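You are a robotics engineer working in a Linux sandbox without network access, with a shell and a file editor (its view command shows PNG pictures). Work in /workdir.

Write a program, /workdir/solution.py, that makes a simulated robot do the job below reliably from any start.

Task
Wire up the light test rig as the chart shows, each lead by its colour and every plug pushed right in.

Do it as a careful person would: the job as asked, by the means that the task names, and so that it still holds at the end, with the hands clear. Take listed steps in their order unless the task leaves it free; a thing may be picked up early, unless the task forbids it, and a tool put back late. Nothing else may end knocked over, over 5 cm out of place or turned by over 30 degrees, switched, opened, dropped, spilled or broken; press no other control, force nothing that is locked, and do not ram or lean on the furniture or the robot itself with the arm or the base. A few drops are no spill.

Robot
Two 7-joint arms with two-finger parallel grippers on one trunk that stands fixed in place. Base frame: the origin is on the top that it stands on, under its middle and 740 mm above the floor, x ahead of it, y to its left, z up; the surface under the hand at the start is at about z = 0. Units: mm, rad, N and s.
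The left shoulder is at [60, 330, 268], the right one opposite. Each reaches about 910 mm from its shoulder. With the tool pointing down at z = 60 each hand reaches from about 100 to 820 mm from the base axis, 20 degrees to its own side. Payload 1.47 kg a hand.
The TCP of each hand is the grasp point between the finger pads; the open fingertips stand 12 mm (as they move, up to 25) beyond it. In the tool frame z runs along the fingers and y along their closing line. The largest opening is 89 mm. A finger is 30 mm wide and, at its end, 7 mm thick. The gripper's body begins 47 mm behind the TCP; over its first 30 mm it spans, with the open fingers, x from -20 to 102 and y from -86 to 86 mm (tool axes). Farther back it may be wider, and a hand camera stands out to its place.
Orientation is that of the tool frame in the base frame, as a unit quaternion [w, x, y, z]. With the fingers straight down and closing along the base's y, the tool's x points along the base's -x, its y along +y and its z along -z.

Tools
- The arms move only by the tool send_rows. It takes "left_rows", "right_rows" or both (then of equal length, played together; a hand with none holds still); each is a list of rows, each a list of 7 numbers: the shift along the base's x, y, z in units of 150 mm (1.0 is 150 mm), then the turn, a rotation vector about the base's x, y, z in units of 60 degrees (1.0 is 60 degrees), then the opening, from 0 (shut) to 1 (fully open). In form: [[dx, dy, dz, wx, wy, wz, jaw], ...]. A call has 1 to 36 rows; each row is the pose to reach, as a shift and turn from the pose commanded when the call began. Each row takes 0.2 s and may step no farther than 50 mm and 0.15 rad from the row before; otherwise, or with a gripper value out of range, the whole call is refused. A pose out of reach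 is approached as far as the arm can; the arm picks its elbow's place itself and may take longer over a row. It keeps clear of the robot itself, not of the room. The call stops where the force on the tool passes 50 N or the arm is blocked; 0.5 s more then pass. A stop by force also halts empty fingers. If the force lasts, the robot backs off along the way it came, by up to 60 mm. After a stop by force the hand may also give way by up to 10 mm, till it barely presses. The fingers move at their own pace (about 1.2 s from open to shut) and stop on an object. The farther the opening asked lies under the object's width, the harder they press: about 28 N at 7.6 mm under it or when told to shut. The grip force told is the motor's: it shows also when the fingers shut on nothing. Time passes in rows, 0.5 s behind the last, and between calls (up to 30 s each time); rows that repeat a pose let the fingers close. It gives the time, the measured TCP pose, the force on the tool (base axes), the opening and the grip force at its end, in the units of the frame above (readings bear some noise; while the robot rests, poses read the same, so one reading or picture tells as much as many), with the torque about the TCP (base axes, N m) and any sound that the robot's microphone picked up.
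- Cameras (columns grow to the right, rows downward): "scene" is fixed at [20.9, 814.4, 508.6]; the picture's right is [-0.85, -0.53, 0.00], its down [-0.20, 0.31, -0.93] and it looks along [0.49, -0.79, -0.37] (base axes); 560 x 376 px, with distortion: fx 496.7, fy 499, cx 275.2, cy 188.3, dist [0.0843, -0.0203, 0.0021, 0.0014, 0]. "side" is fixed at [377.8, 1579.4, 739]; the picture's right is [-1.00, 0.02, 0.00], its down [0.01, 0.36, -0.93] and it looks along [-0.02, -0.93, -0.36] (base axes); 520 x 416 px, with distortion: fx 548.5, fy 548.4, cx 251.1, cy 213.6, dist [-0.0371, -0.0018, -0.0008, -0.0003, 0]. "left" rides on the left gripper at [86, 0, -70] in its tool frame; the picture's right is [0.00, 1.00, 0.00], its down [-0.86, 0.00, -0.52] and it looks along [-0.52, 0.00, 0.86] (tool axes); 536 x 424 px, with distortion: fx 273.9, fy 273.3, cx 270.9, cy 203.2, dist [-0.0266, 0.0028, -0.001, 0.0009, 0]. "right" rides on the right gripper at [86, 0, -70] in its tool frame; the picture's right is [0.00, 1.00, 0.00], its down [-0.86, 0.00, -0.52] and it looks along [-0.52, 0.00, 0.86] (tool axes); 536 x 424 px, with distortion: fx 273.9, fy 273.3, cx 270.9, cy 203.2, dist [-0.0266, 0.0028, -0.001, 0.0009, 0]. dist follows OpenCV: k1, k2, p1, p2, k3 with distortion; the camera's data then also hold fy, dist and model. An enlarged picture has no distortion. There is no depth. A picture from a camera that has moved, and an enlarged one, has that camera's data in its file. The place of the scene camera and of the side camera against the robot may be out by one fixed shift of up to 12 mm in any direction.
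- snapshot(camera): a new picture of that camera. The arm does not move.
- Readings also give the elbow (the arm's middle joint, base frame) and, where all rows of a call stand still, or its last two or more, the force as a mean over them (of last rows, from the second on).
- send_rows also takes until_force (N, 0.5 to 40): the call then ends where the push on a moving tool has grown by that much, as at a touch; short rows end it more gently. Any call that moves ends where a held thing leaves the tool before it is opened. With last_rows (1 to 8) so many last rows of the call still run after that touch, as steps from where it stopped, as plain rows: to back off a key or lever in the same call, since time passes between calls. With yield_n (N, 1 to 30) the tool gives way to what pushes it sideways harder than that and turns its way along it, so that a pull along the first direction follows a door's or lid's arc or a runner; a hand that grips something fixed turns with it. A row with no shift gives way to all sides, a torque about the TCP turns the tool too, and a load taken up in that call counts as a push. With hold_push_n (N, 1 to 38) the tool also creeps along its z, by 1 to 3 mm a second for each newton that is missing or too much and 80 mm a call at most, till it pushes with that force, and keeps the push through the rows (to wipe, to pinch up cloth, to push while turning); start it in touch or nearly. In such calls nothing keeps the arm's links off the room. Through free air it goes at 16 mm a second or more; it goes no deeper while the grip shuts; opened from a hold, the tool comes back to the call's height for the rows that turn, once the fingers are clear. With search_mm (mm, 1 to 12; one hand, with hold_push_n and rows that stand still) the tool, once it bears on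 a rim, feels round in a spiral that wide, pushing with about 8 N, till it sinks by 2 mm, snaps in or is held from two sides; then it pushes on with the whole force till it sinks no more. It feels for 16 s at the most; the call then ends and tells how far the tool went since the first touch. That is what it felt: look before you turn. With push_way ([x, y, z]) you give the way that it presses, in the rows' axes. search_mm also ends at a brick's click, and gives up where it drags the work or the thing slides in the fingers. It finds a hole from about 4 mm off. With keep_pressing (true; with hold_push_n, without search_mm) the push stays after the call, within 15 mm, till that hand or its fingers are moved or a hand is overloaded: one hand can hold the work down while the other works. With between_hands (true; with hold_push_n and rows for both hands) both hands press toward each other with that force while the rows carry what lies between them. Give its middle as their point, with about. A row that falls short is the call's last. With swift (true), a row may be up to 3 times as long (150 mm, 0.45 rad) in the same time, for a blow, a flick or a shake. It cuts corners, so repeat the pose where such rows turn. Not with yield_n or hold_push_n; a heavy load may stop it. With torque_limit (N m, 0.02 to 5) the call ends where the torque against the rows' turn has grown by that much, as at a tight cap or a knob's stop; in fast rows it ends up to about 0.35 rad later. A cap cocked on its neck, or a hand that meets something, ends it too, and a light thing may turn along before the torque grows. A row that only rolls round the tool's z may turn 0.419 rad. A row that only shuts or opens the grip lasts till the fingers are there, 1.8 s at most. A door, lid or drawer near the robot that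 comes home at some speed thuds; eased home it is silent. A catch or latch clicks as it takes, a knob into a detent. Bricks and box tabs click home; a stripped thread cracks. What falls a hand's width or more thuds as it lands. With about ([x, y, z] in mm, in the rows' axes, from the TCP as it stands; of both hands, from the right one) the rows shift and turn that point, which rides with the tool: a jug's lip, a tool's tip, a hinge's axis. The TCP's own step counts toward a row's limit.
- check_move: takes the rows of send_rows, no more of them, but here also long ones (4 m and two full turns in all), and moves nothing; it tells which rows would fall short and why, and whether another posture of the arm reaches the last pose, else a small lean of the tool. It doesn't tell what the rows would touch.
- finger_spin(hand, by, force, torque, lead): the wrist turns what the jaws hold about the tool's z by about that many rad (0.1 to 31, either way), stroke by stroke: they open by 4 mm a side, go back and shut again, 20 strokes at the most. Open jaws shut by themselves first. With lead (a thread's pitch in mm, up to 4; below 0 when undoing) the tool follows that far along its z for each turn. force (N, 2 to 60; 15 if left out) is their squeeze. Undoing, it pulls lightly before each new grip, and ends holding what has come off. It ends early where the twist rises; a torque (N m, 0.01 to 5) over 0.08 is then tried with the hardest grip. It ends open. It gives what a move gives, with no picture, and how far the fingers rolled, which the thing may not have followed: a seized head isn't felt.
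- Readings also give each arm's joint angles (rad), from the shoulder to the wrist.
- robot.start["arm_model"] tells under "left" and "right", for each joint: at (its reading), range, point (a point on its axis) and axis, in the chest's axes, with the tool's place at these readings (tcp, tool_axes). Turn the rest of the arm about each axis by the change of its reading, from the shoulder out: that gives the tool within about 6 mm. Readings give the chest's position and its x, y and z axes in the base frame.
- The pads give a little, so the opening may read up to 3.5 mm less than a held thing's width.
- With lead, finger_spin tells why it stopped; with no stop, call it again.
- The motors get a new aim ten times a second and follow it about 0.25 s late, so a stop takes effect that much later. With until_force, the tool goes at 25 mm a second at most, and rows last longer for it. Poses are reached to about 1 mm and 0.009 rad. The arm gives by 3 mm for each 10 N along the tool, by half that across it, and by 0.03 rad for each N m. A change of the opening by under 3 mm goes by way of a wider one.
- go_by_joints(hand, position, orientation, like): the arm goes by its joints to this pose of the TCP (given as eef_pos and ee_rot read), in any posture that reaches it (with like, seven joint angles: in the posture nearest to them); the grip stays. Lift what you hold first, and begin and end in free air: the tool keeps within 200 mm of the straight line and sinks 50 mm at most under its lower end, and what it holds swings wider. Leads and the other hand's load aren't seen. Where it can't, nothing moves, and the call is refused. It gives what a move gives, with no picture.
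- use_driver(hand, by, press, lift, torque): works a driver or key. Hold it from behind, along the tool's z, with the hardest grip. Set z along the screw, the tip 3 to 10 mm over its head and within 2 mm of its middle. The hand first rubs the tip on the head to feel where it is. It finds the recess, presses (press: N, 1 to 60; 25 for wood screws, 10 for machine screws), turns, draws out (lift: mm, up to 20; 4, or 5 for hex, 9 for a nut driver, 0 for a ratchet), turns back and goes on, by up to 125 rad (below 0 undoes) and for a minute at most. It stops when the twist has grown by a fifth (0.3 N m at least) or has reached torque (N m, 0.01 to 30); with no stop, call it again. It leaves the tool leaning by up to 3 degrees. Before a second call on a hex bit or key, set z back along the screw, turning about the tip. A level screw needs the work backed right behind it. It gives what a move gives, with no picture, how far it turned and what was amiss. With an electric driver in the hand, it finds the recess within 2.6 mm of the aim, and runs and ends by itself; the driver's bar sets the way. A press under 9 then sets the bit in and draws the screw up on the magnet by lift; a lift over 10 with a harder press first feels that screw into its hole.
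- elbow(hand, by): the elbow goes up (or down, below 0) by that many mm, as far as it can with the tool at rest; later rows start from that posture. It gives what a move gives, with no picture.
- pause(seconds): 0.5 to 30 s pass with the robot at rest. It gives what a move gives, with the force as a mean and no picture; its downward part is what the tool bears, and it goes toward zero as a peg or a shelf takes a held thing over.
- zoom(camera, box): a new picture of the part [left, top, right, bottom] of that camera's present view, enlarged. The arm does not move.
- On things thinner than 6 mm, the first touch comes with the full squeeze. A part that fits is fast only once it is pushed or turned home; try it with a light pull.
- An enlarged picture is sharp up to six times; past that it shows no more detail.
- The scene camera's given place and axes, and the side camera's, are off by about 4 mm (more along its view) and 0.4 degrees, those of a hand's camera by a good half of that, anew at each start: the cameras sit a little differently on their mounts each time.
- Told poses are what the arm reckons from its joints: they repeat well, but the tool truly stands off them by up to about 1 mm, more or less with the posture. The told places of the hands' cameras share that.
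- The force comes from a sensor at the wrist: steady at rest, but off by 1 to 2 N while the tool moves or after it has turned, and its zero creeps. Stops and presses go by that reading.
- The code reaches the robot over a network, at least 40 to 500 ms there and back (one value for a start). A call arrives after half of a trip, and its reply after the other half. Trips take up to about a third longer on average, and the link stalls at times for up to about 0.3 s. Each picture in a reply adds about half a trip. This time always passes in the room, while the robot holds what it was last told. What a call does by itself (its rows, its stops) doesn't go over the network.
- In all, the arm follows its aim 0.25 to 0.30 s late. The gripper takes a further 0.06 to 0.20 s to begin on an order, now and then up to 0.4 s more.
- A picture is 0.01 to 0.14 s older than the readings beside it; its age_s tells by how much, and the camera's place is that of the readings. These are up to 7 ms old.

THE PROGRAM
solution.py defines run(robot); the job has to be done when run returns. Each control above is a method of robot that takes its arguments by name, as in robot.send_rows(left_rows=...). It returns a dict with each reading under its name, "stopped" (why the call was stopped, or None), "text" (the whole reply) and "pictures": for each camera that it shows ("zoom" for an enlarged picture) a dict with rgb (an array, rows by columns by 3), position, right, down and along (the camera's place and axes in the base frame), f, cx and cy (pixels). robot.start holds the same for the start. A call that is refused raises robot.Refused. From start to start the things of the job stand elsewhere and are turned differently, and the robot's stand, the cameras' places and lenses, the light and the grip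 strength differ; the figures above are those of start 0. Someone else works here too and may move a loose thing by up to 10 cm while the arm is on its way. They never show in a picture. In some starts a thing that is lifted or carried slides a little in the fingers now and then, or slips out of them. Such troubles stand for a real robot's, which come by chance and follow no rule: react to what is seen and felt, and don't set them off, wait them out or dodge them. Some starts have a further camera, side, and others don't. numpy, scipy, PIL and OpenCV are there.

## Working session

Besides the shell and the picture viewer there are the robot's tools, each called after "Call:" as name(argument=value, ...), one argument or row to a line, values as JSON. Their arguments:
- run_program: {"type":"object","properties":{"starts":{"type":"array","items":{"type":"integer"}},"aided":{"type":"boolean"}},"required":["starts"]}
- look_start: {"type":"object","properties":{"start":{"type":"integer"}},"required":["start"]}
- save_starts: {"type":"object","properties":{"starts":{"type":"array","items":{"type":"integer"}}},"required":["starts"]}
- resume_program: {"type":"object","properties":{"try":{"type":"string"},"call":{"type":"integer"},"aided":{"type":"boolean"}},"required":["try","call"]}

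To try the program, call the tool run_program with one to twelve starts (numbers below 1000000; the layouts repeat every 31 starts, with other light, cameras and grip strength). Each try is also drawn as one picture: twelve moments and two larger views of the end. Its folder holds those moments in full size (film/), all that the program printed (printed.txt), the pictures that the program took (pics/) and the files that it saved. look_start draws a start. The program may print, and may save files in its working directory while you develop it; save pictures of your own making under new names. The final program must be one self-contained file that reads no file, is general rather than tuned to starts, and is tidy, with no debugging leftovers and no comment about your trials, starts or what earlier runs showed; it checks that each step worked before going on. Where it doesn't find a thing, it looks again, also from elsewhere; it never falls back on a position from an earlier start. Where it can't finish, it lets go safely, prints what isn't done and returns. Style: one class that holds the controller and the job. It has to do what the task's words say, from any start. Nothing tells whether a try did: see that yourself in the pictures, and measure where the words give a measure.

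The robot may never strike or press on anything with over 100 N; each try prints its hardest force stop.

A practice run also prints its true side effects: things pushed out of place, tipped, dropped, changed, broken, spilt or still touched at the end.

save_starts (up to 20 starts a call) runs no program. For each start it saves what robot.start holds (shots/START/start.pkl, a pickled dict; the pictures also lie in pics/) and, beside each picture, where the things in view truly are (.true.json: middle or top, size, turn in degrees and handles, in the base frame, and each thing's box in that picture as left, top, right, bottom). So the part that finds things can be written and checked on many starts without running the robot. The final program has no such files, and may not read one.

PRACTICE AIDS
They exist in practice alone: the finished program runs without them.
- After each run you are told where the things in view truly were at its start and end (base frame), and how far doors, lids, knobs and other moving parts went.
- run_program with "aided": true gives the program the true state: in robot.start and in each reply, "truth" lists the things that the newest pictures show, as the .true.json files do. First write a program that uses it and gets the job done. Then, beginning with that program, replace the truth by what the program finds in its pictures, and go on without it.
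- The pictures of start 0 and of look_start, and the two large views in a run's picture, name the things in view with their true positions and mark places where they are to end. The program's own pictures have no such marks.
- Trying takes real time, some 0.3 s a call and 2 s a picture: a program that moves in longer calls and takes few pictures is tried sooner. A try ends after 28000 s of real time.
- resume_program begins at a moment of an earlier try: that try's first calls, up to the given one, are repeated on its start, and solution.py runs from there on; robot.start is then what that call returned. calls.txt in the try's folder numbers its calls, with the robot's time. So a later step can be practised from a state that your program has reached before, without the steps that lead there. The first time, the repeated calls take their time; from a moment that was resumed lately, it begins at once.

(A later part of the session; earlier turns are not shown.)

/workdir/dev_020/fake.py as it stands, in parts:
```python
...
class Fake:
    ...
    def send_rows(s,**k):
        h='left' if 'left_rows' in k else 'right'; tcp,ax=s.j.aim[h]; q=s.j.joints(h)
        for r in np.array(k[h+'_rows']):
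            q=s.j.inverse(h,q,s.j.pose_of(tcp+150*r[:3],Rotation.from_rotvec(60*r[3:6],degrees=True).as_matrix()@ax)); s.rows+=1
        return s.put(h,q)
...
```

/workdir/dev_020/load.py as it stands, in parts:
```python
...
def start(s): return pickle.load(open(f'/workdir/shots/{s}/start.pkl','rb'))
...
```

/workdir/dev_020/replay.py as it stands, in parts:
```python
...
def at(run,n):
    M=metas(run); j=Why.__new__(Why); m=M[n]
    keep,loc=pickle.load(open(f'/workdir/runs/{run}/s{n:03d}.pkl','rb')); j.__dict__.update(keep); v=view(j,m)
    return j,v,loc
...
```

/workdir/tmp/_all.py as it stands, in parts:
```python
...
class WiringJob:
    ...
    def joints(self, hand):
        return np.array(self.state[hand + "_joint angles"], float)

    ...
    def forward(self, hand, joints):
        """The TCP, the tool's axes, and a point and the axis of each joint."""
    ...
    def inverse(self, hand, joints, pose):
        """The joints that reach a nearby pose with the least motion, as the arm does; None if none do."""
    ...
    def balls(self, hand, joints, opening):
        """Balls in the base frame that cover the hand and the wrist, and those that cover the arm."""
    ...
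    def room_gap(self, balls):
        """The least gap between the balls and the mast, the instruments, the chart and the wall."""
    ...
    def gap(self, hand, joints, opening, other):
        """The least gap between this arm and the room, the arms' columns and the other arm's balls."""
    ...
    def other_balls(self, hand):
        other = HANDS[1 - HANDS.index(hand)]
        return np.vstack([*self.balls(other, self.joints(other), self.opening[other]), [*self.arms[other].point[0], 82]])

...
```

```bash
cd /workdir && sed -n 331,800p dev/p4.py; cat dev/hooks.py; cat dev/replay.py
```

```text
                                                              [self.drawn_back(start, 45)], allowed)
            if path:
                return path
        return None

    def lay_down(self, hand, bench, grip):
        """Lay the held lead's plug on a free spot, pointing at the rig if the hand can turn that far."""
        paths = (self.route_to_clearing(hand, bench, grip, self.face.yaw + turn) for turn in LAYING_TURNS)
        path = next(filter(None, paths), None)
        self.follow(hand, path, pace=30, legs=-1)
        self.lower_onto(hand, path.end)

    def plan_clearing(self, bench, lead, far):
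        """An untried way for either hand to lay a lead's plug in the clear by a grip near it or far from it, or None."""
        for plug in lead.plugs:
            grips = (grip for grip in self.grips(bench, plug) if (grip.length > 80) == far)
            plans = (Item(hand=hand, grip=grip, socket=None, fetch=fetch, twin=None)
                     for grip in grips if not self.times_tried(grip)
                     for hand in HANDS for fetch in itertools.islice(self.fetches(hand, grip), 1))
            for turn, plan in itertools.product(LAYING_TURNS, itertools.islice(plans, 20)):
                if self.route_to_clearing(plan.hand, bench, plan.grip, self.face.yaw + turn, plan.fetch):
                    return plan
        return None

    def route_to_hoist(self, bench, plan, after=None):
        """A way to lift a lead by the held plug until its twin hangs over a free spot, and to let that down there."""
        hand, start = plan.hand, self.pose(plan.hand) if after is None else after.end
        bench = Item(covered=bench.covered, plugs=[plug for plug in bench.plugs if plug.colour != plan.twin.colour])
        for spot, yaw in itertools.product(self.free_spots(bench, plan.twin, 0, 75), (start[3], 60, -60, 0)):
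            goals = [np.r_[spot.point + 45 * self.heading(yaw) + (SHORT_LEAD + height) * UP, yaw, start[4], 0]
                     for height in (-40, 50, -30)]
            path = self.route(hand, goals, 14, after, [self.drawn_back(start, 55)])
            if path and self.route_to_socket(hand, plan.grip.hold, plan.socket, path):
                if after is None: self.note("hoist", plan.twin.point, spot.point, yaw)
                return path
        return None

    def plan_hoisting(self, lead):
        """A way to draw out a lead's one plugged-in end, so as to hoist the other from where it cannot be taken,
        or cannot be found after several looks."""
        for socket, roll, hand in itertools.product(self.plugged(lead.colour), SOCKET_ROLLS, HANDS):
            grip = self.seated_pinch(socket, roll)
            unseen = [Item(colour=lead.colour, point=socket.point - 150 * self.face.inward)] * (self.idle > 2)
            for twin in lead.plugs + unseen if self.times_tried(grip) < 2 else []:
                for fetch in self.fetches(hand, grip):
                    return Item(hand=hand, grip=grip, socket=socket, fetch=fetch, twin=twin)
        return None

    def pinch_cable(self, hand, grip):
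        """From above a plug's cable, come down and pinch it."""
        pose, colour, self.opening[hand] = grip.pose, grip.plug.colour, CABLE_OPEN
        patch = self.find_leads(self.look(hand, pose[:3], 40), pose[:3] - 40, (80, 80))
        cable = self.offsets(patch.covered[colour], pose[:3], pose[3])
        cable = cable[np.all(abs(cable) < (14, 11), axis=1)]
        if len(cable) < 8:
            raise Setback(f"the {colour} lead is not where it was seen")
        pose = self.shifted(pose, cable[:, 1].mean() * self.heading(pose[3] + 90))
        if set(self.crowding(patch, colour, pose, CABLE_RADIUS)) - {colour} or self.lower_onto(hand, pose) > 4:
            raise Setback(f"something is in the fingers' way beside the {colour} lead")
        if not 1 < self.shut(hand) < 6:
            raise Setback(f"the fingers did not close on the {colour} lead alone")

    # ------------------------------------------------------------------ the job

    def press_all(self, sockets):
        """Go along these sockets, note which hold a plug and press each plug home."""
        for socket in sockets:
            for hand, roll in itertools.product(HANDS[::1 if socket.point[1] > 0 else -1], SOCKET_ROLLS):
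                self.park(HANDS[1 - HANDS.index(hand)])
                pose = self.seated_pinch(socket, roll).pose
                path = self.approach(hand, [self.drawn_back(pose, 45), pose], PINCH_OPEN)
                if path:
                    self.opening[hand] = PINCH_OPEN
                    self.follow(hand, path, legs=-1)
                    self.press_home(hand, socket, pose)
                    break

    def let_go(self):
        """Set down whatever a hand still holds and take both hands clear."""
        for hand in sorted(HANDS, key=lambda hand: self.pose(hand)[2]):
            if self.opening[hand] == 0:
                pose = self.pose(hand)
                if self.state[hand + "_gripper_width"] > 1 and pose[2] > 50:
                    self.nudge(hand, self.shifted(pose, (15 - pose[2]) * UP - 25 * self.face.inward), until_force=6)
                self.set_opening(hand, PINCH_OPEN)
            self.park(hand)

    def study_rig(self):
        for hand in HANDS:
            self.calibrate(hand)
        self.find_face()
        self.find_sockets()
        self.read_chart()

    def carry_out(self, bench, plan):
        """Fetch a plug and plug it in; if that is not planned or does not work out, lay it in the clear."""
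        hand, grip = plan.hand, plan.grip
        self.note("plan" if plan.socket else "clear", hand, grip.plug.colour, grip.plug.point, plan.fetch.end, plan.socket.number if plan.socket else (grip.length, grip.bearing), getattr(plan, "cost", 0))
        self.tried.append(grip.pose)
        self.opening[hand] = PINCH_OPEN
        self.follow(hand, plan.fetch, legs=-1)
        hold = grip.take(hand, grip)
        self.lifted.add(grip.plug.colour)
        hoist = plan.twin and self.route_to_hoist(bench, plan)
        if hoist:
            self.follow(hand, hoist, legs=-2)
            self.move(hand, hoist.end, hoist.waypoints[-2:], pace=8)
        if not (plan.socket and self.plug_in(hand, hold, plan.socket)):
            self.lay_down(hand, bench, grip)
        self.set_opening(hand, PINCH_OPEN)

    def handle_a_lead(self):
        """Plug in the next plug, or get it into the clear first. Gives whether anything could be done."""
        bench = self.survey_bench(0.45 * (self.idle % 3))
        for lead in self.leads(bench):
            self.rounds[lead.colour] += 1
            plan = (self.plan_plugging(bench, lead) or self.plan_clearing(bench, lead, far=False)
                    or self.plan_hoisting(lead) or self.plan_clearing(bench, lead, far=True))
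            if plan:
                self.idle = 0
                self.carry_out(bench, plan)
                return True
        return False

    def free_sockets(self):
        return [socket for socket in self.wiring if not socket.seated]

    def step(self):
        """Do the next thing that the job needs. Gives whether nothing more can or needs to be done."""
        self.let_go()
        if not self.wiring:
            self.study_rig()
        elif self.popped or not self.free_sockets():
            self.popped = False
            self.press_all([socket for socket in self.wiring if socket.seated])
            self.let_go()
            return not self.free_sockets() and not self.popped
        elif not self.handle_a_lead():
            self.idle += 1
            self.tried.clear()
            self.note("idle", self.idle)
            if self.idle == 3:
                self.press_all(self.wiring)
        return self.idle > 5

    def attempt(self, action):
        try:
            return action()
        except (Setback, self.robot.Refused) as setback:
            print(f"Setback: {setback}.")
            self.note("SETBACK", setback)
            return False

    def work(self):
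        for _ in range(MOST_STEPS):
            if self.attempt(self.step):
                break
        self.attempt(self.let_go)
        if not self.wiring:
            print("Not done: no lead is plugged in, as the sockets and the chart could not be made out.")
        for socket in self.free_sockets():
            print(f"Not done: the {socket.colour} plug is not in socket {socket.number} from the left.")

    def note(self, *what):
        pass


import json as _json, time as _time, sys as _sys
np.set_printoptions(precision=2, suppress=True, linewidth=200)
def _fmt(x):
    if isinstance(x, (tuple, list)): return '(' + ' '.join(_fmt(v) for v in x) + ')'
    if isinstance(x, np.ndarray): return '[' + ' '.join(f'{v:.1f}' if abs(v) > 0.2 else f'{v:.2f}' for v in x.ravel()) + ']'
    if isinstance(x, (float, np.floating)): return f'{x:.2f}'
    return str(x)
class Spy:
    def __init__(s, robot):
        s._r = robot; s.start = robot.start; s.Refused = robot.Refused; s.n = 0; s.job = None
        s.log = open('log.txt', 'w'); s.meta = open('meta.jsonl', 'w'); s.t0 = _time.time(); s.truth = None; s.seen = set()
    def say(s, *a): print(*a, file=s.log, flush=True)
    def __getattr__(s, name):
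        def call(**kw):
            names = []; f = _sys._getframe(1)
            while f and f.f_code.co_name != 'work':
                if f.f_code.co_name not in ('send', 'move', 'follow', 'step', 'look', 'nudge', 'go', 'plug_in', 'attempt', 'carry_out', 'handle_a_lead', 'study_rig', '<genexpr>'): names.append(f.f_code.co_name)
                f = f.f_back
            who = '<'.join(names[:3])
            r = getattr(s._r, name)(**kw); s.n += 1
            if name in ('zoom', 'snapshot'):
                p = list(r['pictures'].values())[0]; cam = kw['camera']
                cv2.imwrite(f'v{s.n:03d}.png', p['rgb'][..., ::-1]); s.pic = s.n
                m = {k: (v.tolist() if isinstance(v, np.ndarray) else v) for k, v in p.items() if k != 'rgb'}
                m.update(n=s.n, cam=cam, who=who, truth=r.get('truth'), lens=s.job.lens_shift[cam].tolist(), state={k: v for k, v in s.job.state.items() if k.startswith(('left_', 'right_'))})
                print(_json.dumps(m), file=s.meta, flush=True)
                near = [(t['name'], t['centre'], t['yaw'], t['tilt']) for t in r.get('truth') or [] if t['name'].endswith(' plug') and np.linalg.norm(np.array(t['centre'][:2]) - s.job.pose(cam)[:2]) < 32]
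                s.say(f'#{s.n} {name} {cam} {who}', near or '')
            elif 'clock' in r:
                h = kw.get('hand') or ('left' if 'left_rows' in kw else 'right')
                ax = Rotation.from_quat(np.roll(r[h + '_ee_rot'], -1)).as_matrix()
                extra = [l[:110] for l in r['text'].split('chest axes')[1].split('\n')[1:] if l not in s.seen]; s.seen.update(l for l in extra if 'so far' in l)
                s.say(f"#{s.n} t={r['clock']:.1f} ({_time.time()-s.t0:.0f}) {h} {who} n={len(kw.get(h+'_rows', []))} {_fmt(WiringJob.pose_of(np.array(r[h+'_eef_pos']), ax))} F{_fmt(np.array(r[h+'_force']))} w{r[h+'_gripper_width']} q{_fmt(np.round(r[h+'_joint angles'],1)) if name != 'send_rows' or len(kw[h+'_rows']) > 5 else ''} {extra or ''}")
            else: s.say(f'#{s.n}', name, r['text'], [k for k in r])
            return r
        return call
class DevJob(WiringJob):
    def note(self, *what): self.robot.say('   *', *[_fmt(w) for w in what])
    def fit(self, view, image, model, spread, knee):
        best, found = super().fit(view, image, model, spread, knee)
        im = np.clip(np.exp(view.image) - 4, 0, 255); im = (255 * (im / 255) ** 0.75).astype(np.uint8)[..., ::-1].copy()
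        for line in model(best):
            for p in self.project(view, line): cv2.circle(im, tuple(int(x) for x in np.rint(p * 16)), 18, (255, 0, 255), -1, cv2.LINE_AA, 4)
        cv2.putText(im, f'{_fmt(best)} {found:.2f}', (5, 410), 0, 0.7, (0, 255, 255), 2)
        cv2.imwrite(f'f{self.robot.pic:03d}_{_sys._getframe(1).f_code.co_name}.jpg', im)
        return best, found
    def look(self, hand, points, margin=0.0):
        view = super().look(hand, points, margin)
        import pickle
        f = _sys._getframe(1)
        keep = {k: v for k, v in self.__dict__.items() if k not in ('robot', 'cameras', 'state')}
        pickle.dump((keep, {k: v for k, v in f.f_locals.items() if k in ('hand', 'hold', 'socket', 'plug', 'pose', 'corner', 'size', 'middle')}), open(f's{self.robot.pic:03d}.pkl', 'wb'))
        return view
    def step(self):
        if _time.time() - self.robot.t0 > LIMIT: self.note('TIME LIMIT'); return True
        return super().step()
LIMIT = 2200
def run(robot):
    spy = Spy(robot); spy.job = DevJob(spy); spy.job.work()
exec(open('/workdir/dev/load.py').read())
import collections
class Why(WiringJob):
    why=collections.Counter()
    def rehearse(self, hand, start, joints, waypoints, opening, caution):
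        r=super().rehearse(hand,start,joints,waypoints,opening,caution)
        if r is None:
            other,(low,high)=self.other_balls(hand),self.arms[hand].limits; gaps=[self.gap(hand,joints,opening,other)]; w='dip'
            least=min(0.02+0.08*caution,np.minimum(joints-low,high-joints).min()-0.01)
            for pose in self.steps(start,waypoints):
                q=self.inverse(hand,joints,pose)
                if q is None: w='ik'; break
                room=np.minimum(q-low,high-q); gaps.append(self.gap(hand,q,opening,other))
                if room.min()<least: w=f'limit{room.argmin()}'; break
                if np.abs(q-joints).max()>0.8-0.3*caution: w='swing'; break
                if gaps[-1]<min(1.5+1.5*caution,gaps[0]-1): w='room' if self.room_gap(np.vstack(self.balls(hand,q,opening)))<=gaps[-1]+1e-6 else 'self'; break
                joints=q
            f=sys._getframe(2).f_code.co_name
            self.why[hand,f,w,tuple(int(v) for v in np.round(pose[:4]/20)*20)]+=1
        return r
def at(run,n):
    M=metas(run); j=Why.__new__(Why); m=M[n]
    keep,loc=pickle.load(open(f'/workdir/runs/{run}/s{n:03d}.pkl','rb')); j.__dict__.update(keep); v=view(j,m)
    return j,v,loc
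def survey(run,n):
    M=metas(run); ks=[max(k for k,m in M.items() if k<=n and m['who'].startswith('survey') and m['cam']==h) for h in HANDS]
    views={h:at(run,k)[1] for h,k in zip(HANDS,ks)}; j=at(run,ks[1])[0]
    j.swing=lambda *a:None; j.park=lambda *a:None; j.look=lambda h,*a:views[h]
    return j,j.survey_bench(0)
def explain(run,n,colour):
    j,b=survey(run,n); Why.why.clear()
    lead=[l for l in j.leads(b) if l.colour==colour][0]
    p=j.plan_plugging(b,lead)
    print(run,n,'wall',round(j.face.wall),'bumps',j.bumps,[(q.point[:2].round(),q.yaw,len(list(j.pinches(b,q)))) for q in lead.plugs],[s.point.round() for s in lead.sockets],p and (p.hand,p.socket.number,round(p.cost)))
    for k,v in Why.why.most_common(8): print('   ',v,*k)
    return j,b,p
```

```bash
cd /workdir && cat dev/p2.py dev/p3.py
```

```text
    # ------------------------------------------------------------------ pictures

    @staticmethod
    def project(view, points):
        x, y, z = np.moveaxis((points - view.position) @ view.axes, -1, 0)
        x, y = x / np.maximum(z, 1), y / np.maximum(z, 1)
        k1, k2, p1, p2, k3 = view.dist
        r2 = x * x + y * y
        gain = 1 + r2 * (k1 + r2 * (k2 + r2 * k3)) + 2 * p1 * y + 2 * p2 * x
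        return np.stack([x * gain + p2 * r2, y * gain + p1 * r2], axis=-1) * view.focal + view.centre

    @staticmethod
    def sample(image, pixels):
        """The image's values at a grid of pixels; NaN outside it."""
        return cv2.remap(image, pixels.astype(np.float32), None, cv2.INTER_LINEAR, borderValue=(np.nan,) * 3)

    def view_of(self, hand, picture):
        """A hand camera's picture as log intensities, with the camera's corrected place."""
        dist = picture.get("dist")
        return Item(image=np.log(picture["rgb"].astype(np.float32) + 4),
                    position=picture["position"] + self.tool(hand)[1] @ self.lens_shift[hand],
                    axes=np.array([picture[name] for name in ("right", "down", "along")]).T,
                    focal=np.array([picture["f"], picture.get("fy") or picture["f"]]),
                    centre=np.array([picture["cx"], picture["cy"]]), dist=np.zeros(5) if dist is None else dist)

    def snapshot(self, hand):
        return self.view_of(hand, self.robot.snapshot(camera=hand)["pictures"][hand])

    def look(self, hand, points, margin=0.0):
        """An enlarged picture of the points and what lies within margin of them."""
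        camera, (tcp, axes) = self.cameras[hand], self.tool(hand)
        spokes = margin * np.vstack([camera.axes.T[:2], -camera.axes.T[:2]])
        pixels = self.project(camera, (((np.atleast_2d(points) - tcp) @ axes)[:, None] + spokes).reshape(-1, 3))
        size = np.array(camera.image.shape[1::-1])
        low, high = np.clip(pixels.min(axis=0), 0, size), np.clip(pixels.max(axis=0), 0, size)
        half = size * np.clip(np.max((high - low) / size), 1 / 6, 1) / 2
        middle = np.clip((low + high) / 2, half, size - half)
        reply = self.robot.zoom(camera=hand, box=np.rint(np.r_[middle - half, middle + half]).astype(int).tolist())
        return self.view_of(hand, reply["pictures"]["zoom"])

    def trace(self, view, lines):
        """The middle and the normal of each piece of these polylines, in a picture."""
        begins = self.project(view, np.vstack([line[:-1] for line in lines]))
        run = self.project(view, np.vstack([line[1:] for line in lines])) - begins
        return begins + run / 2, run[:, ::-1] * [1, -1] / (np.linalg.norm(run, axis=1, keepdims=True) + 1e-9)

    def fit(self, view, image, model, spread, knee):
        """Vary a model's parameters about zero until the lines that it draws lie on edges in the image.
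        Gives them and the share of the lines that was found; an edge whose slope is knee counts half."""
        trials = np.random.default_rng(0).normal(size=(500, len(spread)))
        trials[0] = 0
        results = []
        for best in trials[:14]:
            for scale in 0.6 * 0.45 ** np.arange(5):
                pixels, normals = self.trace(view, model(best * spread))
                slopes = np.array([((self.trace(view, model((best + step) * spread))[0] - pixels) * normals).sum(1)
                                   for step in scale * np.eye(len(spread))])
                sway = np.linalg.norm(slopes, axis=0).max()
                offsets = np.arange(-int(3 * sway) - 6, int(3 * sway) + 7)
                profiles = np.atleast_3d(self.sample(image, pixels[:, None] + offsets[:, None] * normals[:, None]))
                edges = np.linalg.norm(ndimage.gaussian_filter1d(profiles, 1.2, axis=1, order=1), axis=2)
                edges = ndimage.gaussian_filter1d(np.nan_to_num(edges / (edges + knee)), 0.6 + sway / 10)
                places = np.stack(np.broadcast_arrays(trials @ slopes - offsets[0], np.arange(len(pixels))), -1)
                tried = best + scale * trials
                scores = np.nan_to_num(self.sample(edges, places)).mean(axis=1) * np.exp(-0.01 * (tried ** 2).sum(1))
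                best = tried[scores.argmax()]
            results.append((best * spread, scores.max()))
        return max(results, key=lambda result: result[1])

    @staticmethod
    def shading(view):
        """A picture's intensities on a scale that keeps the grain of its dark parts small."""
        return np.log(cv2.GaussianBlur(np.exp(view.image), (0, 0), 0.8) + 15)

    @staticmethod
    def circles(image, radii):
        """How well edges follow circles of these radii (pixels) about each pixel, up to 1."""
        smooth = ndimage.gaussian_filter(image, (1.0, 1.0, 0))
        edges = np.nan_to_num(((np.gradient(smooth, axis=1) + 1j * np.gradient(smooth, axis=0)) ** 2).sum(axis=2))
        span = np.arange(-int(max(radii)) - 3, int(max(radii)) + 4)
        offset = span + 1j * span[:, None]
        weight = sum(np.exp(-(abs(offset) - radius) ** 2 / 2) for radius in radii)
        kernel = weight / weight.sum() * np.exp(-2j * np.angle(offset))
        return signal.fftconvolve(edges / (abs(edges) + 0.03 ** 2), kernel, mode="same").real

    @staticmethod
    def peaks(score, size, least):
        """The row and column of each local maximum over least, the best first."""
        found = np.argwhere((score == ndimage.maximum_filter(score, size)) & (score > least))
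        return [tuple(place) for place in found[np.argsort(-score[tuple(found.T)])]]

    @staticmethod
    def arc(centre, first, second, radius, begin=0.0, end=360.0):
        angles = np.radians(np.linspace(begin, end, int(abs(end - begin) / 10) + 1))[:, None]
        return centre + radius * (np.cos(angles) * first + np.sin(angles) * second)

    def calibrate(self, hand):
        """Find how far the camera sits from its told place, from where it shows the open fingertips."""
        lines = [np.linspace(begin, end, 9) * [1, side, 1] for side in (1, -1) for begin, end in FINGERTIP_EDGES]
        shifts, self.lens_shift[hand] = [], np.zeros(3)
        for nod in (0.7, 0.35, 1.0, 0.0):
            self.swing(hand, PARK - [0, 0, 0, 0, 0, nod, 0])
            camera, (tcp, axes) = self.snapshot(hand), self.tool(hand)
            camera.position, camera.axes = (camera.position - tcp) @ axes, axes.T @ camera.axes
            brightness = camera.image.max(axis=2)
            pads = self.sample(brightness, self.project(camera, np.array([[[0, 45, -8], [0, -45, -8]]]))).max()
            shift, found = self.fit(camera, np.clip(brightness - pads, 0, 0.9),
                                    lambda shift: [line - shift for line in lines], [2.5, 2.5, 2.5], 0.05)
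            self.note("lens", hand, nod, shift, found)
            shifts += [shift] if found > 0.55 else []
            if len(shifts) == 2:
                break
        self.lens_shift[hand] = np.mean(shifts or [np.zeros(3)], axis=0)
        camera.position += self.lens_shift[hand]
        self.cameras[hand] = camera
        self.park(hand)

    @staticmethod
    def at_height(view, point, height):
        """Where the line of sight through a point is at a given height."""
        return point + (view.position - point) * (height - point[2]) / (view.position[2] - point[2])

    @staticmethod
    def grid(origin, down, rows, across, columns):
        return origin + rows[:, None, None] * down + columns[:, None] * across

    def flatten(self, view, grid):
        return self.sample(view.image, self.project(view, grid))

    @staticmethod
    def tint_gap(image, tint):
        return np.linalg.norm(image[..., [0, 2]] - image[..., 1:2] - np.float32(tint), axis=-1)

    def balanced(self, image):
        """The image scaled so that the bench has its usual tint and a green level of zero."""
        bench = image[self.tint_gap(image, TINTS["bench"]) < 0.25]
        if len(bench) < 100:
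            raise Setback("the bench is not in view")
        return image - np.median(bench, axis=0) + np.float32([TINTS["bench"][0], 0, TINTS["bench"][1]])

    def likeness(self, image):
        """How much each pixel of a balanced map of the bench (1 mm a pixel) has each colour, 0 to 1,
        and which pixels are merely bench beside a coloured thing, dark with its shadow."""
        def vote(tint):
            return np.exp(-self.tint_gap(image, tint).astype(float) ** 2 / 0.06)

        votes = {name: vote(tint) + vote(THIN_TINTS.get(name, tint)) for name, tint in TINTS.items()}
        total = sum(votes.values())
        shares = {name: np.nan_to_num(votes[name] / total).astype(np.float32) for name in COLOURS}
        level = ndimage.gaussian_filter(np.nan_to_num(image.max(axis=2)), 0.7)
        neutral = shares.pop("black")
        dark = np.clip(3 * (ndimage.grey_closing(np.minimum(level, 0.1), 25) - level) - 0.7, 0, 1)
        coloured = sum(shares.values())
        beside = ndimage.maximum_filter(coloured, 9)
        shares["black"] = np.maximum(neutral * np.clip(1 - 4 * level, 0, 1) * (1 - beside), dark * (1 - coloured))
        shares["metal"] = neutral * np.clip(4 * level - 0.6, 0, 1)
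        shares["bench"] = np.nan_to_num(votes["bench"] / total).astype(np.float32)
        return shares, ndimage.maximum_filter(beside > 0.5, 5) & (shares["bench"] > 0.5)

    # ------------------------------------------------------------------ finding the rig

    def set_face(self, point, yaw, wall):
        self.face = Item(point=point, yaw=yaw, inward=self.heading(yaw), along=self.heading(yaw + 90), wall=wall)
        self.note("face", self.face.point, self.face.yaw, self.face.wall)

    def find_face(self):
        """The line along which the bench ends at the instruments' fronts, and the wall that ends it on the right."""
        ground = self.grid(np.zeros(3), AHEAD, np.arange(200.0, 620, 2), LEFT, np.arange(-760.0, 460, 2))
        ends, seen = [], []
        for hand in HANDS:
            tint_gap = self.tint_gap(self.balanced(self.flatten(self.snapshot(hand), ground)), TINTS["bench"])
            bench = ndimage.grey_closing(~(tint_gap > 0.16), (15, 1))
            ends.append(ground[1:][bench[:-1] & ~bench[1:]])
            seen.append(ground[ndimage.binary_opening(tint_gap < 0.2, iterations=4)])
        ends, yaws, ranges = np.vstack(ends), np.arange(-15, 15.1, 0.25), np.arange(250.0, 600.0)
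        votes = [np.histogram(ends @ self.heading(yaw), ranges)[0] for yaw in yaws]
        row, column = self.peaks(ndimage.gaussian_filter(np.array(votes, float), (1, 2)), 3, -1)[0]
        wall = np.min(np.vstack(seen) @ self.heading(yaws[row] + 90)) + 8
        self.set_face(ranges[column] * self.heading(yaws[row]), yaws[row], wall)

    def facing(self, distance, along, height, tilt):
        """A pose that looks at the rig from a distance in front of it."""
        point = self.face.point - distance * self.face.inward + along * self.face.along + height * UP
        return np.r_[point, self.face.yaw, tilt, 0]

    def find_rings(self, view):
        """The centre and the clearness of each socket's ring in a picture of the instruments' fronts."""
        panel = self.grid(self.face.point, UP, SOCKET_HEIGHT + np.arange(-24, 24, 0.5),
                          self.face.along, view.position @ self.face.along + np.arange(-330, 330, 0.5))
        score = self.circles(self.flatten(view, panel), 2 * np.array(RING_RADII))
        return [Item(point=self.at_height(view, panel[place], SOCKET_HEIGHT), yaw=self.face.yaw, score=score[place])
                for place in self.peaks(score, 81, 0.45)]

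    def distinct(self, finds, spacing):
        """The best of each group of finds that lie within a spacing, along and across their yaw."""
        kept = []
        for find in sorted(finds, key=lambda find: -find.score):
            if all(np.any(abs(self.offsets(find.point, other.point, other.yaw)) > spacing) for other in kept):
                kept.append(find)
        return kept

    def find_sockets(self):
        """The sockets, from left to right."""
        rings = []
        for along in (160, -190, 60, -90, 220, -240):
            self.go("left", self.facing(100, along, 230, 8))
            rings = self.distinct(rings + self.find_rings(self.snapshot("left")), 30)
            if len(rings) >= SOCKETS:
                self.sockets = sorted(rings[:SOCKETS], key=lambda ring: -ring.point @ self.face.along)
                slope, distance = np.polyfit(*np.array([ring.point[1::-1] for ring in self.sockets]).T, 1)
                self.set_face(distance * AHEAD, -np.degrees(np.arctan(slope)), self.face.wall)
                self.note("sockets", *[(ring.point, ring.score) for ring in self.sockets], len(rings))
                return
        raise Setback("not all sockets were found")

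    def read_dots(self, view, middle):
        """The colour of each of the chart's dots, from left to right; None for a socket that stays free."""
        slope = np.cos(np.radians(CHART_LEAN)) * UP + np.sin(np.radians(CHART_LEAN)) * self.face.inward
        image = self.flatten(view, self.grid(middle, slope, np.arange(-45, 45), -self.face.along, np.arange(-220, 220)))
        dots = self.peaks(self.circles(image, [DOT_RADIUS]), 21, 0.5)
        dots = sorted([dot for dot in dots if abs(dot[0] - dots[0][0]) < 8], key=lambda dot: dot[1])
        ink = ndimage.uniform_filter(np.nan_to_num(image - np.nanmedian(image, axis=(0, 1))), (5, 5, 1))
        return [min(COLOURS, key=lambda name: self.tint_gap(ink[dot], TINTS[name])) if ink[dot].min() < -0.4 else None
                for dot in dots]

    def read_chart(self):
        """Give each socket the colour of the lead that the chart draws to it."""
        along = self.sockets[0].point @ self.face.along - DOTS_FROM_FIRST_SOCKET
        middle = self.facing(-DOTS_DEPTH, along, DOTS_HEIGHT, 0)[:3]
        for aside, height in ((0, 400), (60, 430), (30, 370)):
            self.go("left", self.facing(min(120, self.face.point[0] - 300), min(along, 160) - aside, height, 45))
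            colours = self.read_dots(self.look("left", middle + np.outer([-210, 210], self.face.along)), middle)
            self.note("chart", colours)
            if len(colours) == SOCKETS and all(colours.count(colour) == 2 for colour in COLOURS):
                self.wiring = [Item(point=socket.point, number=number + 1, colour=colour, seated=False)
                               for number, (socket, colour) in enumerate(zip(self.sockets, colours)) if colour]
                return
        raise Setback("the chart could not be read")

    # ------------------------------------------------------------------ finding the leads

    def on_open_bench(self, points):
        """Whether points lie on the part of the bench that the leads may use."""
        along, (x, y) = points @ self.face.along, np.moveaxis(points, -1, 0)[:2]
        tray = self.sockets[0].point @ self.face.along + TRAY_BEYOND_FIRST_SOCKET
        return ((self.depth(points) < -3) & (along < tray) & (along > self.face.wall)
                & (np.hypot(x - 10, y) > 85) & (np.hypot(x - 55, abs(y) - 330) > 75))

    def match_plug(self, shares, colour, place):
        """The score, place (row, column) and yaw of the plug that best explains the colour around a place."""
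        def mean(image, lengths, widths):
            spots = centres[:, None, None] + turns[:, None] * np.add.outer(lengths, 1j * np.array(widths)).ravel()
            values = self.sample(image, np.stack([spots.imag, spots.real], -1).reshape(len(centres), -1, 2))
            return np.nan_to_num(values).reshape(spots.shape).mean(axis=2)

        own, dark = shares[colour], shares["black"] - 2 * shares["metal"]
        shifts, turns = np.arange(-7.5, 8, 1.5), np.exp(1j * np.radians(np.arange(0, 360, 5)))
        centres = np.add.outer(place[0] + shifts, 1j * (place[1] + shifts)).ravel()
        length = np.linspace(-12, 12, 7)
        barrel = (np.min([mean(own, length, (width,)) for width in (-4.5, 0, 4.5)], axis=0)
                  - 0.25 * mean(own, (-18, 18), (-6.5, 6.5)) - 0.5 * mean(own, length, (-10, 10))
                  - 1.2 * np.maximum(mean(shares["bench"], length, (-2, 0, 2)) - 0.15, 0))
        tail = (mean(dark, (-17, -19, -21), (-2, 0, 2)) - mean(dark, (17, 19, 21), (-2, 0, 2))
                + mean(own, (-28, -31, -34), (-1.5, 0, 1.5)) - mean(own, (28, 31, 34), (-1.5, 0, 1.5)))
        scores = barrel + 0.2 * tail
        centre, turn = np.unravel_index(scores.argmax(), scores.shape)
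        return scores.max(), np.array([centres[centre].real, centres[centre].imag]), np.angle(turns[turn], deg=True)

    def find_leads(self, view, corner, size):
        """The loose plugs on a patch of the bench, and for each colour the points that its lead covers."""
        ground = self.grid(np.r_[corner[:2], BARREL_RADIUS], AHEAD, np.arange(size[0]), LEFT, np.arange(size[1]))
        shares, shadows = self.likeness(self.balanced(self.flatten(view, ground)))
        plugs, usable = [], self.on_open_bench(ground)
        for colour in COLOURS:
            for place in 9 * np.argwhere((ndimage.gaussian_filter(shares[colour], 4) * usable)[::9, ::9] > 0.45):
                score, spot, yaw = self.match_plug(shares, colour, place)
                point = ground[0, 0] + np.r_[spot, 0]
                front = self.at_height(view, point, SOCKET_HEIGHT) + BARREL_HALF * self.face.inward
                seated = any(socket.seated and np.linalg.norm(front - socket.point) < 14 for socket in self.wiring)
                if score > 0.55 and abs(spot - place).max() < 7 and self.depth(point) < -6 and not seated:
                    plugs.append(Item(colour=colour, point=point, yaw=yaw, score=score))
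        usable &= ~shadows & (self.depth(ground) < -BRACKET_DEPTH)
        covered = {colour: ground[::2, ::2][((shares[colour] > 0.5) & usable)[::2, ::2]] for colour in COLOURS}
        return Item(plugs=self.distinct(plugs, PLUG_SPACING), covered=covered)

    def survey_bench(self, turn):
        """What the raised hands see of the leads, each on its own side, with the arms turned inward by an angle."""
        plugs, covered = [], dict.fromkeys(COLOURS, np.empty((0, 3)))
        for hand, side in zip(HANDS, (1, -1)):
            self.swing(hand, PARK + [turn, 0, 0, 0, 0, 0, turn / 2])
            corner = np.array([50.0, min(-50 * side, 560 * side), 0])
            size = np.array([self.face.point[0] - 30, 610, 0])
            view = self.look(hand, corner + size * [[0, 0, 0], [0, 1, 0], [1, 0, 0], [1, 1, 0]])
            half = self.find_leads(view, corner, size)
            plugs += [plug for plug in half.plugs if side * plug.point[1] > -20]
            covered = {colour: np.vstack([covered[colour], points[side * points[:, 1] > 0]])
                       for colour, points in half.covered.items()}
            self.park(hand)
        self.note("bench", *[(plug.colour, plug.point[:2], plug.yaw, plug.score) for plug in self.distinct(plugs, PLUG_SPACING)])
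        return Item(plugs=self.distinct(plugs, PLUG_SPACING), covered=covered)

    # ------------------------------------------------------------------ close looks

    def outline(self, view, centre, axis):
        """The outline that a plug's barrel shows to a camera."""
        sight = view.position - centre
        side = np.cross(axis, sight) / np.linalg.norm(np.cross(axis, sight))
        top = np.cross(side, axis) * np.copysign(1, -sight @ axis)
        front, rear = (self.arc(centre + end * axis, np.sign(end) * top, side, BARREL_RADIUS, -90, 90)
                       for end in (BARREL_HALF, CHAMFER - BARREL_HALF))
        return [front, rear, np.linspace(front[0], rear[0], 15), np.linspace(front[-1], rear[-1], 15)]

    def rims(self, centre, axis, side):
        """The upper part of each rim of a plug, as seen from behind."""
        top = np.cross(axis, side)
        return [self.arc(centre + along * axis, top, side, radius, -60, 60)
                for along, radius in RIMS]

    def refine_plug(self, view, plug):
        """A lying plug's place and yaw from its outline."""
        def model(change):
            return self.outline(view, plug.point + change[:3], self.heading(plug.yaw + change[3]))

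        tints = cv2.GaussianBlur(view.image[..., [0, 2]] - view.image[..., 1:2], (0, 0), 1.0)
        knee = 0.12 * np.linalg.norm(np.subtract(TINTS[plug.colour], TINTS["bench"]))
        change, found = self.fit(view, tints, model, [1.5, 1.5, 1.0, 4.0], knee)
        self.note("refine", plug.colour, plug.point, plug.yaw, plug.score, change, found)
        point = self.at_height(view, plug.point + change[:3], BARREL_RADIUS)
        return Item(colour=plug.colour, point=point, yaw=plug.yaw + change[3], score=plug.score)

    def see_hold(self, hand, hold):
        """How the plug lies in the fingers, given how it is thought to. It may have slid along its axis,
        been taken up with its tail raised, or swivelled nose up about the grip."""
        point, axes = self.pose(hand)[:3], self.tool(hand)[1]
        centre, axis = point + axes @ hold.offset, axes @ self.pin_way(hold.tilt)
        view = self.look(hand, centre, 22)
        ways = np.array([axis, axes[:, 1], (centre - view.position) / np.linalg.norm(centre - view.position)])

        def moved(change):
            pivot = BARREL_HALF if change[3] > 0 else -BARREL_BEYOND_GRIP
            turned = axes @ self.pin_way(hold.tilt + change[3])
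            return centre + change[:3] @ ways + pivot * (axis - turned), turned

        change, found = self.fit(view, self.shading(view), lambda change: self.rims(*moved(change), axes[:, 1]),
                                 [3.0, 0.6, 1.0, 14.0], 0.04)
        self.note("hold", hold.offset, change, found)
        return Item(offset=(moved(change)[0] - point) @ axes, tilt=hold.tilt + change[3], found=found)

    def see_socket(self, hand, socket):
        """A socket's centre as this hand's camera has it from close by."""
        view = self.look(hand, socket.point, 20)
        sight = (socket.point - view.position) / np.linalg.norm(socket.point - view.position)
        ways = np.array([self.face.along, UP, sight])

        def model(change):
            return [self.arc(socket.point + change @ ways, UP, self.face.along, radius) for radius in RING_RADII]

        change, found = self.fit(view, self.shading(view), model, [2.5, 2.5, 2.5], 0.04)
        self.note("socket", socket.number, socket.point, socket.point + change @ ways, found)
        return self.at_height(view, socket.point + change @ ways, SOCKET_HEIGHT), found
```

```bash
cd /workdir && sed -n 1,60p runs/021_start46/log.txt | cut -c1-330; sed -n 25,34p runs/021_start46/calls.txt | cut -c1-300; cat dev/ed.py
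```

```text
#1 t=2.5 (4) left park<let_go n=9 [374.4 186.2 548.5 6.3 0.5 -0.03] F[0.10 0.20 0.20] w88.8 q[0.7 -0.10 -0.20 1.1 -0.00 2.1 -2.6] 
#2 t=4.0 (7) left swing<park<let_go n=0 [287.9 271.5 571.3 8.5 -18.0 0.06] F[-0.6 0.00 0.4] w88.8 q[0.10 -0.10 -0.00 0.9 0.20 2.6 -2.8] 
#3 t=6.3 (10) right park<let_go n=8 [362.6 -162.3 548.9 -2.1 0.3 0.01] F[-0.4 0.20 0.20] w88.8 q[1.1 -0.10 -0.5 1.1 -0.10 2.1 -2.5] 
#4 t=8.4 (14) right swing<park<let_go n=0 [288.3 -271.6 570.6 -8.6 -17.9 -0.19] F[-0.7 0.7 0.5] w88.8 q[0.20 -0.10 -0.00 0.9 0.10 2.6 -2.8] 
#5 t=10.1 (16) left swing<calibrate n=0 [464.6 239.7 632.8 8.4 19.3 -14.6] F[0.3 0.10 0.3] w88.8 q[0.10 -0.10 -0.00 0.9 0.20 1.9 -2.8] 
#6 snapshot left snapshot<calibrate 
   * lens left 0.70 [-2.6 -0.9 -0.6] 0.80
#7 t=11.8 (20) left swing<calibrate n=0 [381.8 252.6 586.5 9.5 0.7 -7.4] F[-0.6 0.3 0.5] w88.8 q[0.10 -0.10 -0.00 0.9 0.20 2.2 -2.8] 
#8 snapshot left snapshot<calibrate 
   * lens left 0.35 [-2.8 -0.5 -0.8] 0.77
#9 t=13.5 (26) left swing<park<calibrate n=0 [288.7 271.6 571.0 8.7 -17.8 -0.03] F[0.00 0.20 0.00] w88.8 q[0.10 -0.10 -0.00 0.9 0.20 2.6 -2.8] 
#10 t=15.2 (28) right swing<calibrate n=0 [464.9 -239.7 632.7 -8.2 19.2 14.6] F[0.00 -0.10 0.00] w88.8 q[0.20 -0.10 -0.00 0.9 0.20 1.9 -2.8] 
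#11 snapshot right snapshot<calibrate 
   * lens right 0.70 [0.8 1.5 0.8] 0.80
#12 t=16.9 (31) right swing<calibrate n=0 [382.1 -252.4 586.6 -9.3 0.9 7.6] F[0.20 0.10 -0.20] w88.8 q[0.20 -0.10 -0.00 0.9 0.10 2.2 -2.8] 
#13 snapshot right snapshot<calibrate 
   * lens right 0.35 [-0.6 2.1 -0.08] 0.79
#14 t=18.7 (36) right swing<park<calibrate n=0 [288.1 -271.5 570.6 -8.4 -17.7 0.09] F[-0.4 0.8 0.4] w88.8 q[0.20 -0.10 -0.00 0.9 0.20 2.6 -2.8] 
#15 snapshot left snapshot<find_face 
#16 snapshot right snapshot<find_face 
   * face [353.0 1.5 0.00] 0.25 -585.61
#17 t=21.0 (43) left swing<find_sockets n=0 [294.2 74.8 548.3 -0.00 -0.11 0.00] F[0.10 0.00 0.3] w88.8 q[0.8 -0.10 0.00 1.1 0.00 2.1 -2.3] 
#18 t=23.3 (45) left find_sockets n=8 [252.2 161.6 229.9 0.2 7.9 -0.02] F[-0.10 0.5 0.00] w88.8 q[0.8 -0.9 0.00 2.7 -0.10 1.2 -2.3] 
#19 snapshot left snapshot<find_sockets 
#20 t=26.8 (51) left find_sockets n=8 [254.6 -188.7 230.1 0.2 7.9 -0.02] F[-0.20 0.00 0.10] w88.8 q[0.9 0.20 0.4 1.7 -0.20 1.2 -1.8] 
#21 snapshot left snapshot<find_sockets 
   * face [353.9 0.00 0.00] 0.03 -585.61
   * sockets ([353.9 310.1 42.0] 0.89) ([353.8 250.2 42.0] 0.90) ([353.8 160.4 42.0] 0.90) ([354.0 100.4 42.0] 0.92) ([353.9 40.2 42.0] 0.77) ([353.6 -60.2 42.0] 0.84) ([353.9 -120.3 42.0] 0.87) ([353.8 -180.4 42.0] 0.77) ([354.3 -289.9 42.0] 0.74) ([354.2 -350.1 42.0] 0.76) 10
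#22 t=30.5 (56) left read_chart n=9 [300.4 159.3 399.8 -0.06 44.8 0.15] F[-0.20 0.00 -0.4] w88.8 q[0.9 -1.1 0.10 2.5 -0.5 1.2 -2.1] 
#23 zoom left read_chart 
   * chart (red None red yellow black yellow None blue blue black)
#24 t=34.0 (64) left park<let_go n=11 [162.8 -1.2 549.3 -0.00 -0.00 -0.3] F[-0.20 0.00 -0.10] w88.8 q[0.9 -0.10 0.3 1.1 0.00 2.1 -1.9] 
#25 t=35.9 (67) left swing<park<let_go n=0 [288.7 271.5 570.8 8.5 -18.0 -0.16] F[0.20 -0.3 0.10] w88.8 q[0.20 -0.10 -0.10 0.9 0.20 2.6 -2.8] 
#26 zoom left survey_bench 
#27 zoom right survey_bench 
   * bench (red [131.0 -80.0] 85.00 1.58) (yellow [293.0 2.5] -95.00 1.56) (blue [312.5 -183.5] 80.00 1.50) (blue [272.0 -177.5] 80.00 1.49) (red [92.0 -75.5] 85.00 1.49) (yellow [254.0 5.5] -95.00 1.47) (black [228.5 -89.0] -130.00 1.23) (black [198.5 -62.0] -130.00 1.22) (black [216.5 62.5] 120.00 0.70) (black [227.0 35.5] -75
   * plan left red [92.0 -75.5 6.9] [91.4 -82.5 7.5 85.0 6.0 0.00] 1 26.44
#28 t=43.9 (86) left swing n=0 [81.2 -16.3 549.0 84.8 -0.3 -0.18] F[-0.3 -0.4 -0.20] w88.8 q[1.3 -0.10 0.20 1.1 0.00 2.1 -0.20] 
#29 t=46.6 (90) left  n=11 [89.7 -81.1 174.6 85.0 5.1 -0.02] F[-0.4 0.00 0.10] w24.4 q[1.3 -0.10 0.20 2.2 0.00 1.1 -0.20] 
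   * SETBACK the arm fell short
#30 t=47.5 (90) left park<let_go n=11 [89.5 -81.5 174.9 85.0 4.9 0.05] F[-0.4 0.20 -0.3] w24.4 q[1.3 -0.10 0.20 2.2 0.00 1.1 -0.20] 
   * SETBACK the arm fell short
#31 t=48.5 (91) left park<let_go n=11 [89.5 -81.5 174.9 85.0 4.9 0.05] F[-0.5 0.00 -0.4] w24.4 q[1.3 -0.10 0.20 2.2 0.00 1.1 -0.20] 
   * SETBACK the arm fell short
#32 t=49.5 (92) left park<let_go n=11 [89.5 -81.5 174.9 85.0 4.9 0.05] F[-0.4 0.00 -0.20] w24.4 q[1.3 -0.10 0.20 2.2 0.00 1.1 -0.20] 
   * SETBACK the arm fell short
#33 t=50.4 (93) left park<let_go n=11 [89.5 -81.5 174.9 85.0 4.9 0.05] F[-0.4 -0.10 -0.5] w24.4 q[1.3 -0.10 0.20 2.2 0.00 1.1 -0.20] 
   * SETBACK the arm fell short
#34 t=51.4 (94) left park<let_go n=11 [89.5 -81.5 174.9 85.0 4.9 0.05] F[-0.5 -0.10 -0.6] w24.4 q[1.3 -0.10 0.20 2.2 0.00 1.1 -0.20] 
   * SETBACK the arm fell short
#35 t=52.3 (95) left park<let_go n=11 [89.5 -81.5 174.9 85.0 4.9 0.05] F[-0.6 -0.10 -0.4] w24.4 q[1.3 -0.10 0.20 2.2 0.00 1.1 -0.20] 
   * SETBACK the arm fell short
#36 t=53.3 (96) left park<let_go n=11 [89.5 -81.5 174.9 85.0 4.9 0.05] F[-0.6 -0.20 -0.4] w24.4 q[1.3 -0.10 0.20 2.2 0.00 1.1 -0.20] 
   * SETBACK the arm fell short
#37 t=54.2 (96) left park<let_go n=11 [89.5 -81.5 174.9 85.0 4.9 0.05] F[-0.6 -0.20 -0.4] w24.4 q[1.3 -0.10 0.20 2.2 0.00 1.1 -0.20] 
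   * SETBACK the arm fell short
#38 t=55.2 (97) left park<let_go n=11 [89.5 -81.5 174.9 85.0 4.9 0.05] F[-0.5 -0.10 -0.5] w24.4 q[1.3 -0.10 0.20 2.2 0.00 1.1 -0.20] 
   * SETBACK the arm fell short
#39 t=56.1 (98) left park<let_go n=11 [89.5 -81.5 174.9 85.0 4.9 0.05] F[-0.7 -0.10 -0.4] w24.4 q[1.3 -0.10 0.20 2.2 0.00 1.1 -0.20] 
   * SETBACK the arm fell short
25 35.9 s go_by_joints
26 36.1 s zoom
27 37.1 s zoom
28 43.9 s go_by_joints
29 46.6 s send_rows
30 47.5 s send_rows
31 48.5 s send_rows
32 49.5 s send_rows
33 50.4 s send_rows
34 51.4 s send_rows
def rep(part, old, new, n=1):
    f=f'/workdir/dev/{part}.py'; s=open(f).read()
    assert s.count(old)==n, (part, s.count(old), old)
    open(f,'w').write(s.replace(old,new))
def method(part, name, new):
    import re
    f=f'/workdir/dev/{part}.py'; s=open(f).read()
    m=re.search(r'(    @staticmethod\n)?    def '+name+r'\(.*?\n(?=\n    def |\n    @|\n    # ---|\n?\Z)', s, re.S)
    assert m, name
    open(f,'w').write(s[:m.start()]+new.lstrip('\n')+s[m.end()+(0 if new else 1):])
```

```bash
cd /workdir && cp solution.py tmp/sol_021.py && cat > solution.py <<'EOF'
import numpy as np
def run(robot):
    print(robot.start["text"][-900:])
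    def rows(d, n=3, jaw=0.28):
        return [[d[0]*k/n/150, d[1]*k/n/150, d[2]*k/n/150, 0,0,0, jaw] for k in range(1,n+1)]
    for d in ([0,0,30],[30,0,0],[0,-30,0],[0,30,0],[-10,0,0],[0,0,-30],[20,-20,20]):
        r = robot.check_move(left_rows=rows(d))
        print(d, r["text"], {k:v for k,v in r.items() if k not in ("text","pictures")})
    for d in ([0,0,30],[30,0,0],[0,0,30]):
        r = robot.send_rows(left_rows=rows(d))
        print(d, r["left_eef_pos"], r["stopped"], r["text"].split("chest axes")[1][60:])
EOF
```

```text
(no output)
```

Call:
resume_program(
  try="021_start46",
  call=29,
)

```text
start 46: the program ran to its end; ended at 52 s after 10 calls; force stops 0; side effects: none; picture: runs/022_start46/film.png
truly, at the start (base frame, mm): red lead middle [100.0, -179.0, 3.0]; red plug middle [93.0, -73.0, 7.0], turned -8.0 degrees; red plug middle [133.0, -77.0, 7.0], turned -7.0 degrees; yellow lead middle [284.0, 110.0, 3.0]; yellow plug middle [255.0, 7.0, 7.0], turned -5.0 degrees; yellow plug middle [295.0, 4.0, 7.0], turned 177.0 degrees; blue lead middle [273.0, -281.0, 3.0]; blue plug middle [273.0, -172.0, 7.0], turned 171.0 degrees; blue plug middle [313.0, -179.0, 7.0], turned -11.0 degrees; black lead middle [206.0, 77.0, 2.0]; black plug middle [197.0, -60.0, 7.0], turned -39.0 degrees; black plug middle [229.0, -85.0, 7.0], turned -39.0 degrees; cartridge fuse middle [274.0, 454.0, 19.0], turned -90.0 degrees
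truly, at the end (base frame, mm): red lead middle [100.0, -179.0, 3.0]; red plug middle [93.0, -73.0, 7.0], turned -8.0 degrees; red plug middle [133.0, -77.0, 7.0], turned -7.0 degrees; yellow lead middle [284.0, 110.0, 3.0]; yellow plug middle [255.0, 7.0, 7.0], turned -5.0 degrees; yellow plug middle [295.0, 4.0, 7.0], turned 177.0 degrees; blue lead middle [273.0, -281.0, 3.0]; blue plug middle [273.0, -172.0, 7.0], turned 171.0 degrees; blue plug middle [313.0, -179.0, 7.0], turned -11.0 degrees; black lead middle [206.0, 77.0, 2.0]; black plug middle [197.0, -60.0, 7.0], turned -39.0 degrees; black plug middle [229.0, -85.0, 7.0], turned -39.0 degrees
]
chest axes: [[1.0, 0.0, 0.0], [0.0, 1.0, 0.0], [0.0, 0.0, 1.0]]
[0, 0, 30] left hand would fall short: row 1, 2, 3 (row 1: the arm would meet the other arm; short by 9.0 mm and 0.0 rad; no clear posture reaches the last pose from here; it does with the tool turned by [-0.192, -0.175, -0.017] rad about the base axes) {'stopped': None, 'left hand would fall short': 'row 1, 2, 3 (row 1: the arm would meet the other arm; short by 9.0 mm and 0.0 rad; no clear posture reaches the last pose from here; it does with the tool turned by [-0.192, -0.175, -0.017] rad about the base axes)'}
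[30, 0, 0] every row is in reach {'stopped': None, 'every row is in reach': ''}
[0, -30, 0] left hand would fall short: row 1, 2, 3 (row 1: the arm would meet the other arm; short by 10.0 mm and 0.0 rad; no clear posture reaches the last pose from here; it does with the tool turned by [-0.175, 0.192, 0.017] rad about the base axes) {'stopped': None, 'left hand would fall short': 'row 1, 2, 3 (row 1: the arm would meet the other arm; short by 10.0 mm and 0.0 rad; no clear posture reaches the last pose from here; it does with the tool turned by [-0.175, 0.192, 0.017] rad about the base axes)'}
[0, 30, 0] every row is in reach {'stopped': None, 'every row is in reach': ''}
[-10, 0, 0] left hand would fall short: row 1, 2, 3 (row 1: the arm would meet the other arm; short by 3.0 mm and 0.0 rad; no clear posture reaches the last pose from here; it does with the tool turned by [-0.192, -0.175, -0.017] rad about the base axes) {'stopped': None, 'left hand would fall short': 'row 1, 2, 3 (row 1: the arm would meet the other arm; short by 3.0 mm and 0.0 rad; no clear posture reaches the last pose from here; it does with the tool turned by [-0.192, -0.175, -0.017] rad about the base axes)'}
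[0, 0, -30] every row is in reach {'stopped': None, 'every row is in reach': ''}
[20, -20, 20] left hand would fall short: row 1, 2, 3 (row 1: the arm would meet the other arm; short by 12.0 mm and 0.0 rad; no clear posture reaches the last pose from here; it does with the tool turned by [-0.262, 0.017, 0.0] rad about the base axes) {'stopped': None, 'left hand would fall short': 'row 1, 2, 3 (row 1: the arm would meet the other arm; short by 12.0 mm and 0.0 rad; no clear posture reaches the last pose from here; it does with the tool turned by [-0.262, 0.017, 0.0] rad about the base axes)'}
[0, 0, 30] [89.3, -83.2, 195.5] None 
[30, 0, 0] [119.1, -83.0, 195.8] None 
[0, 0, 30] [118.8, -83.2, 226.4] None
```

```bash
cd /workdir && cp tmp/sol_021.py solution.py && cat > tmp/g46.py <<'EOF'
exec(open('/workdir/dev/replay.py').read())
j,v,loc=at('021_start46',27)
q=np.array([1.3,-0.1,0.2,2.2,0,1.1,-0.2]); pose=np.array([89.5,-81.5,174.9,85,4.9,0])
q=j.inverse('left',q,pose); print(q)
near,arm=j.balls('left',q,25); both=np.vstack([near,arm]); other=j.other_balls('left')
d=np.linalg.norm(both[:,None,:3]-other[:,:3],axis=2)-both[:,3:]-other[:,3]
for k in np.argsort(d.ravel())[:6]:
    a,b=np.unravel_index(k,d.shape); print(d[a,b].round(1),both[a].round(),other[b].round())
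print(j.room_gap(both), j.gap('left',q,25,other))
print(j.forward('right',j.joints('right'))[2].round(), j.forward('right',j.joints('right'))[3].round(2))
EOF
python3 tmp/g46.py
```

```text
[ 1.3  -0.08  0.2   2.22  0.    1.09 -0.16]
45.4 [  81. -182.  268.   22.] [  60. -330.  268.   82.]
45.4 [  81. -182.  268.   22.] [  60. -330.  268.   82.]
123.6 [ 76. -93. 319.  38.] [  60. -330.  268.   82.]
124.1 [ 71. -89. 278.  36.] [  60. -330.  268.   82.]
124.4 [100. -95. 319.  38.] [  60. -330.  268.   82.]
125.2 [107. -92. 278.  36.] [  60. -330.  268.   82.]
55.435878904305724 45.36984346950234
[[  60. -330.  268.]
 [  60. -330.  268.]
 [  38. -334.  560.]
 [  90. -327.  564.]
 [ 299. -303.  845.]
 [ 299. -303.  845.]
 [ 340. -280.  731.]] [[ 0.    0.    1.  ]
 [-0.16  0.99  0.  ]
 [-0.07 -0.01  1.  ]
 [-0.12  0.99  0.  ]
 [ 0.76  0.09  0.65]
 [-0.22  0.97  0.12]
 [-0.3   0.05 -0.95]]
```

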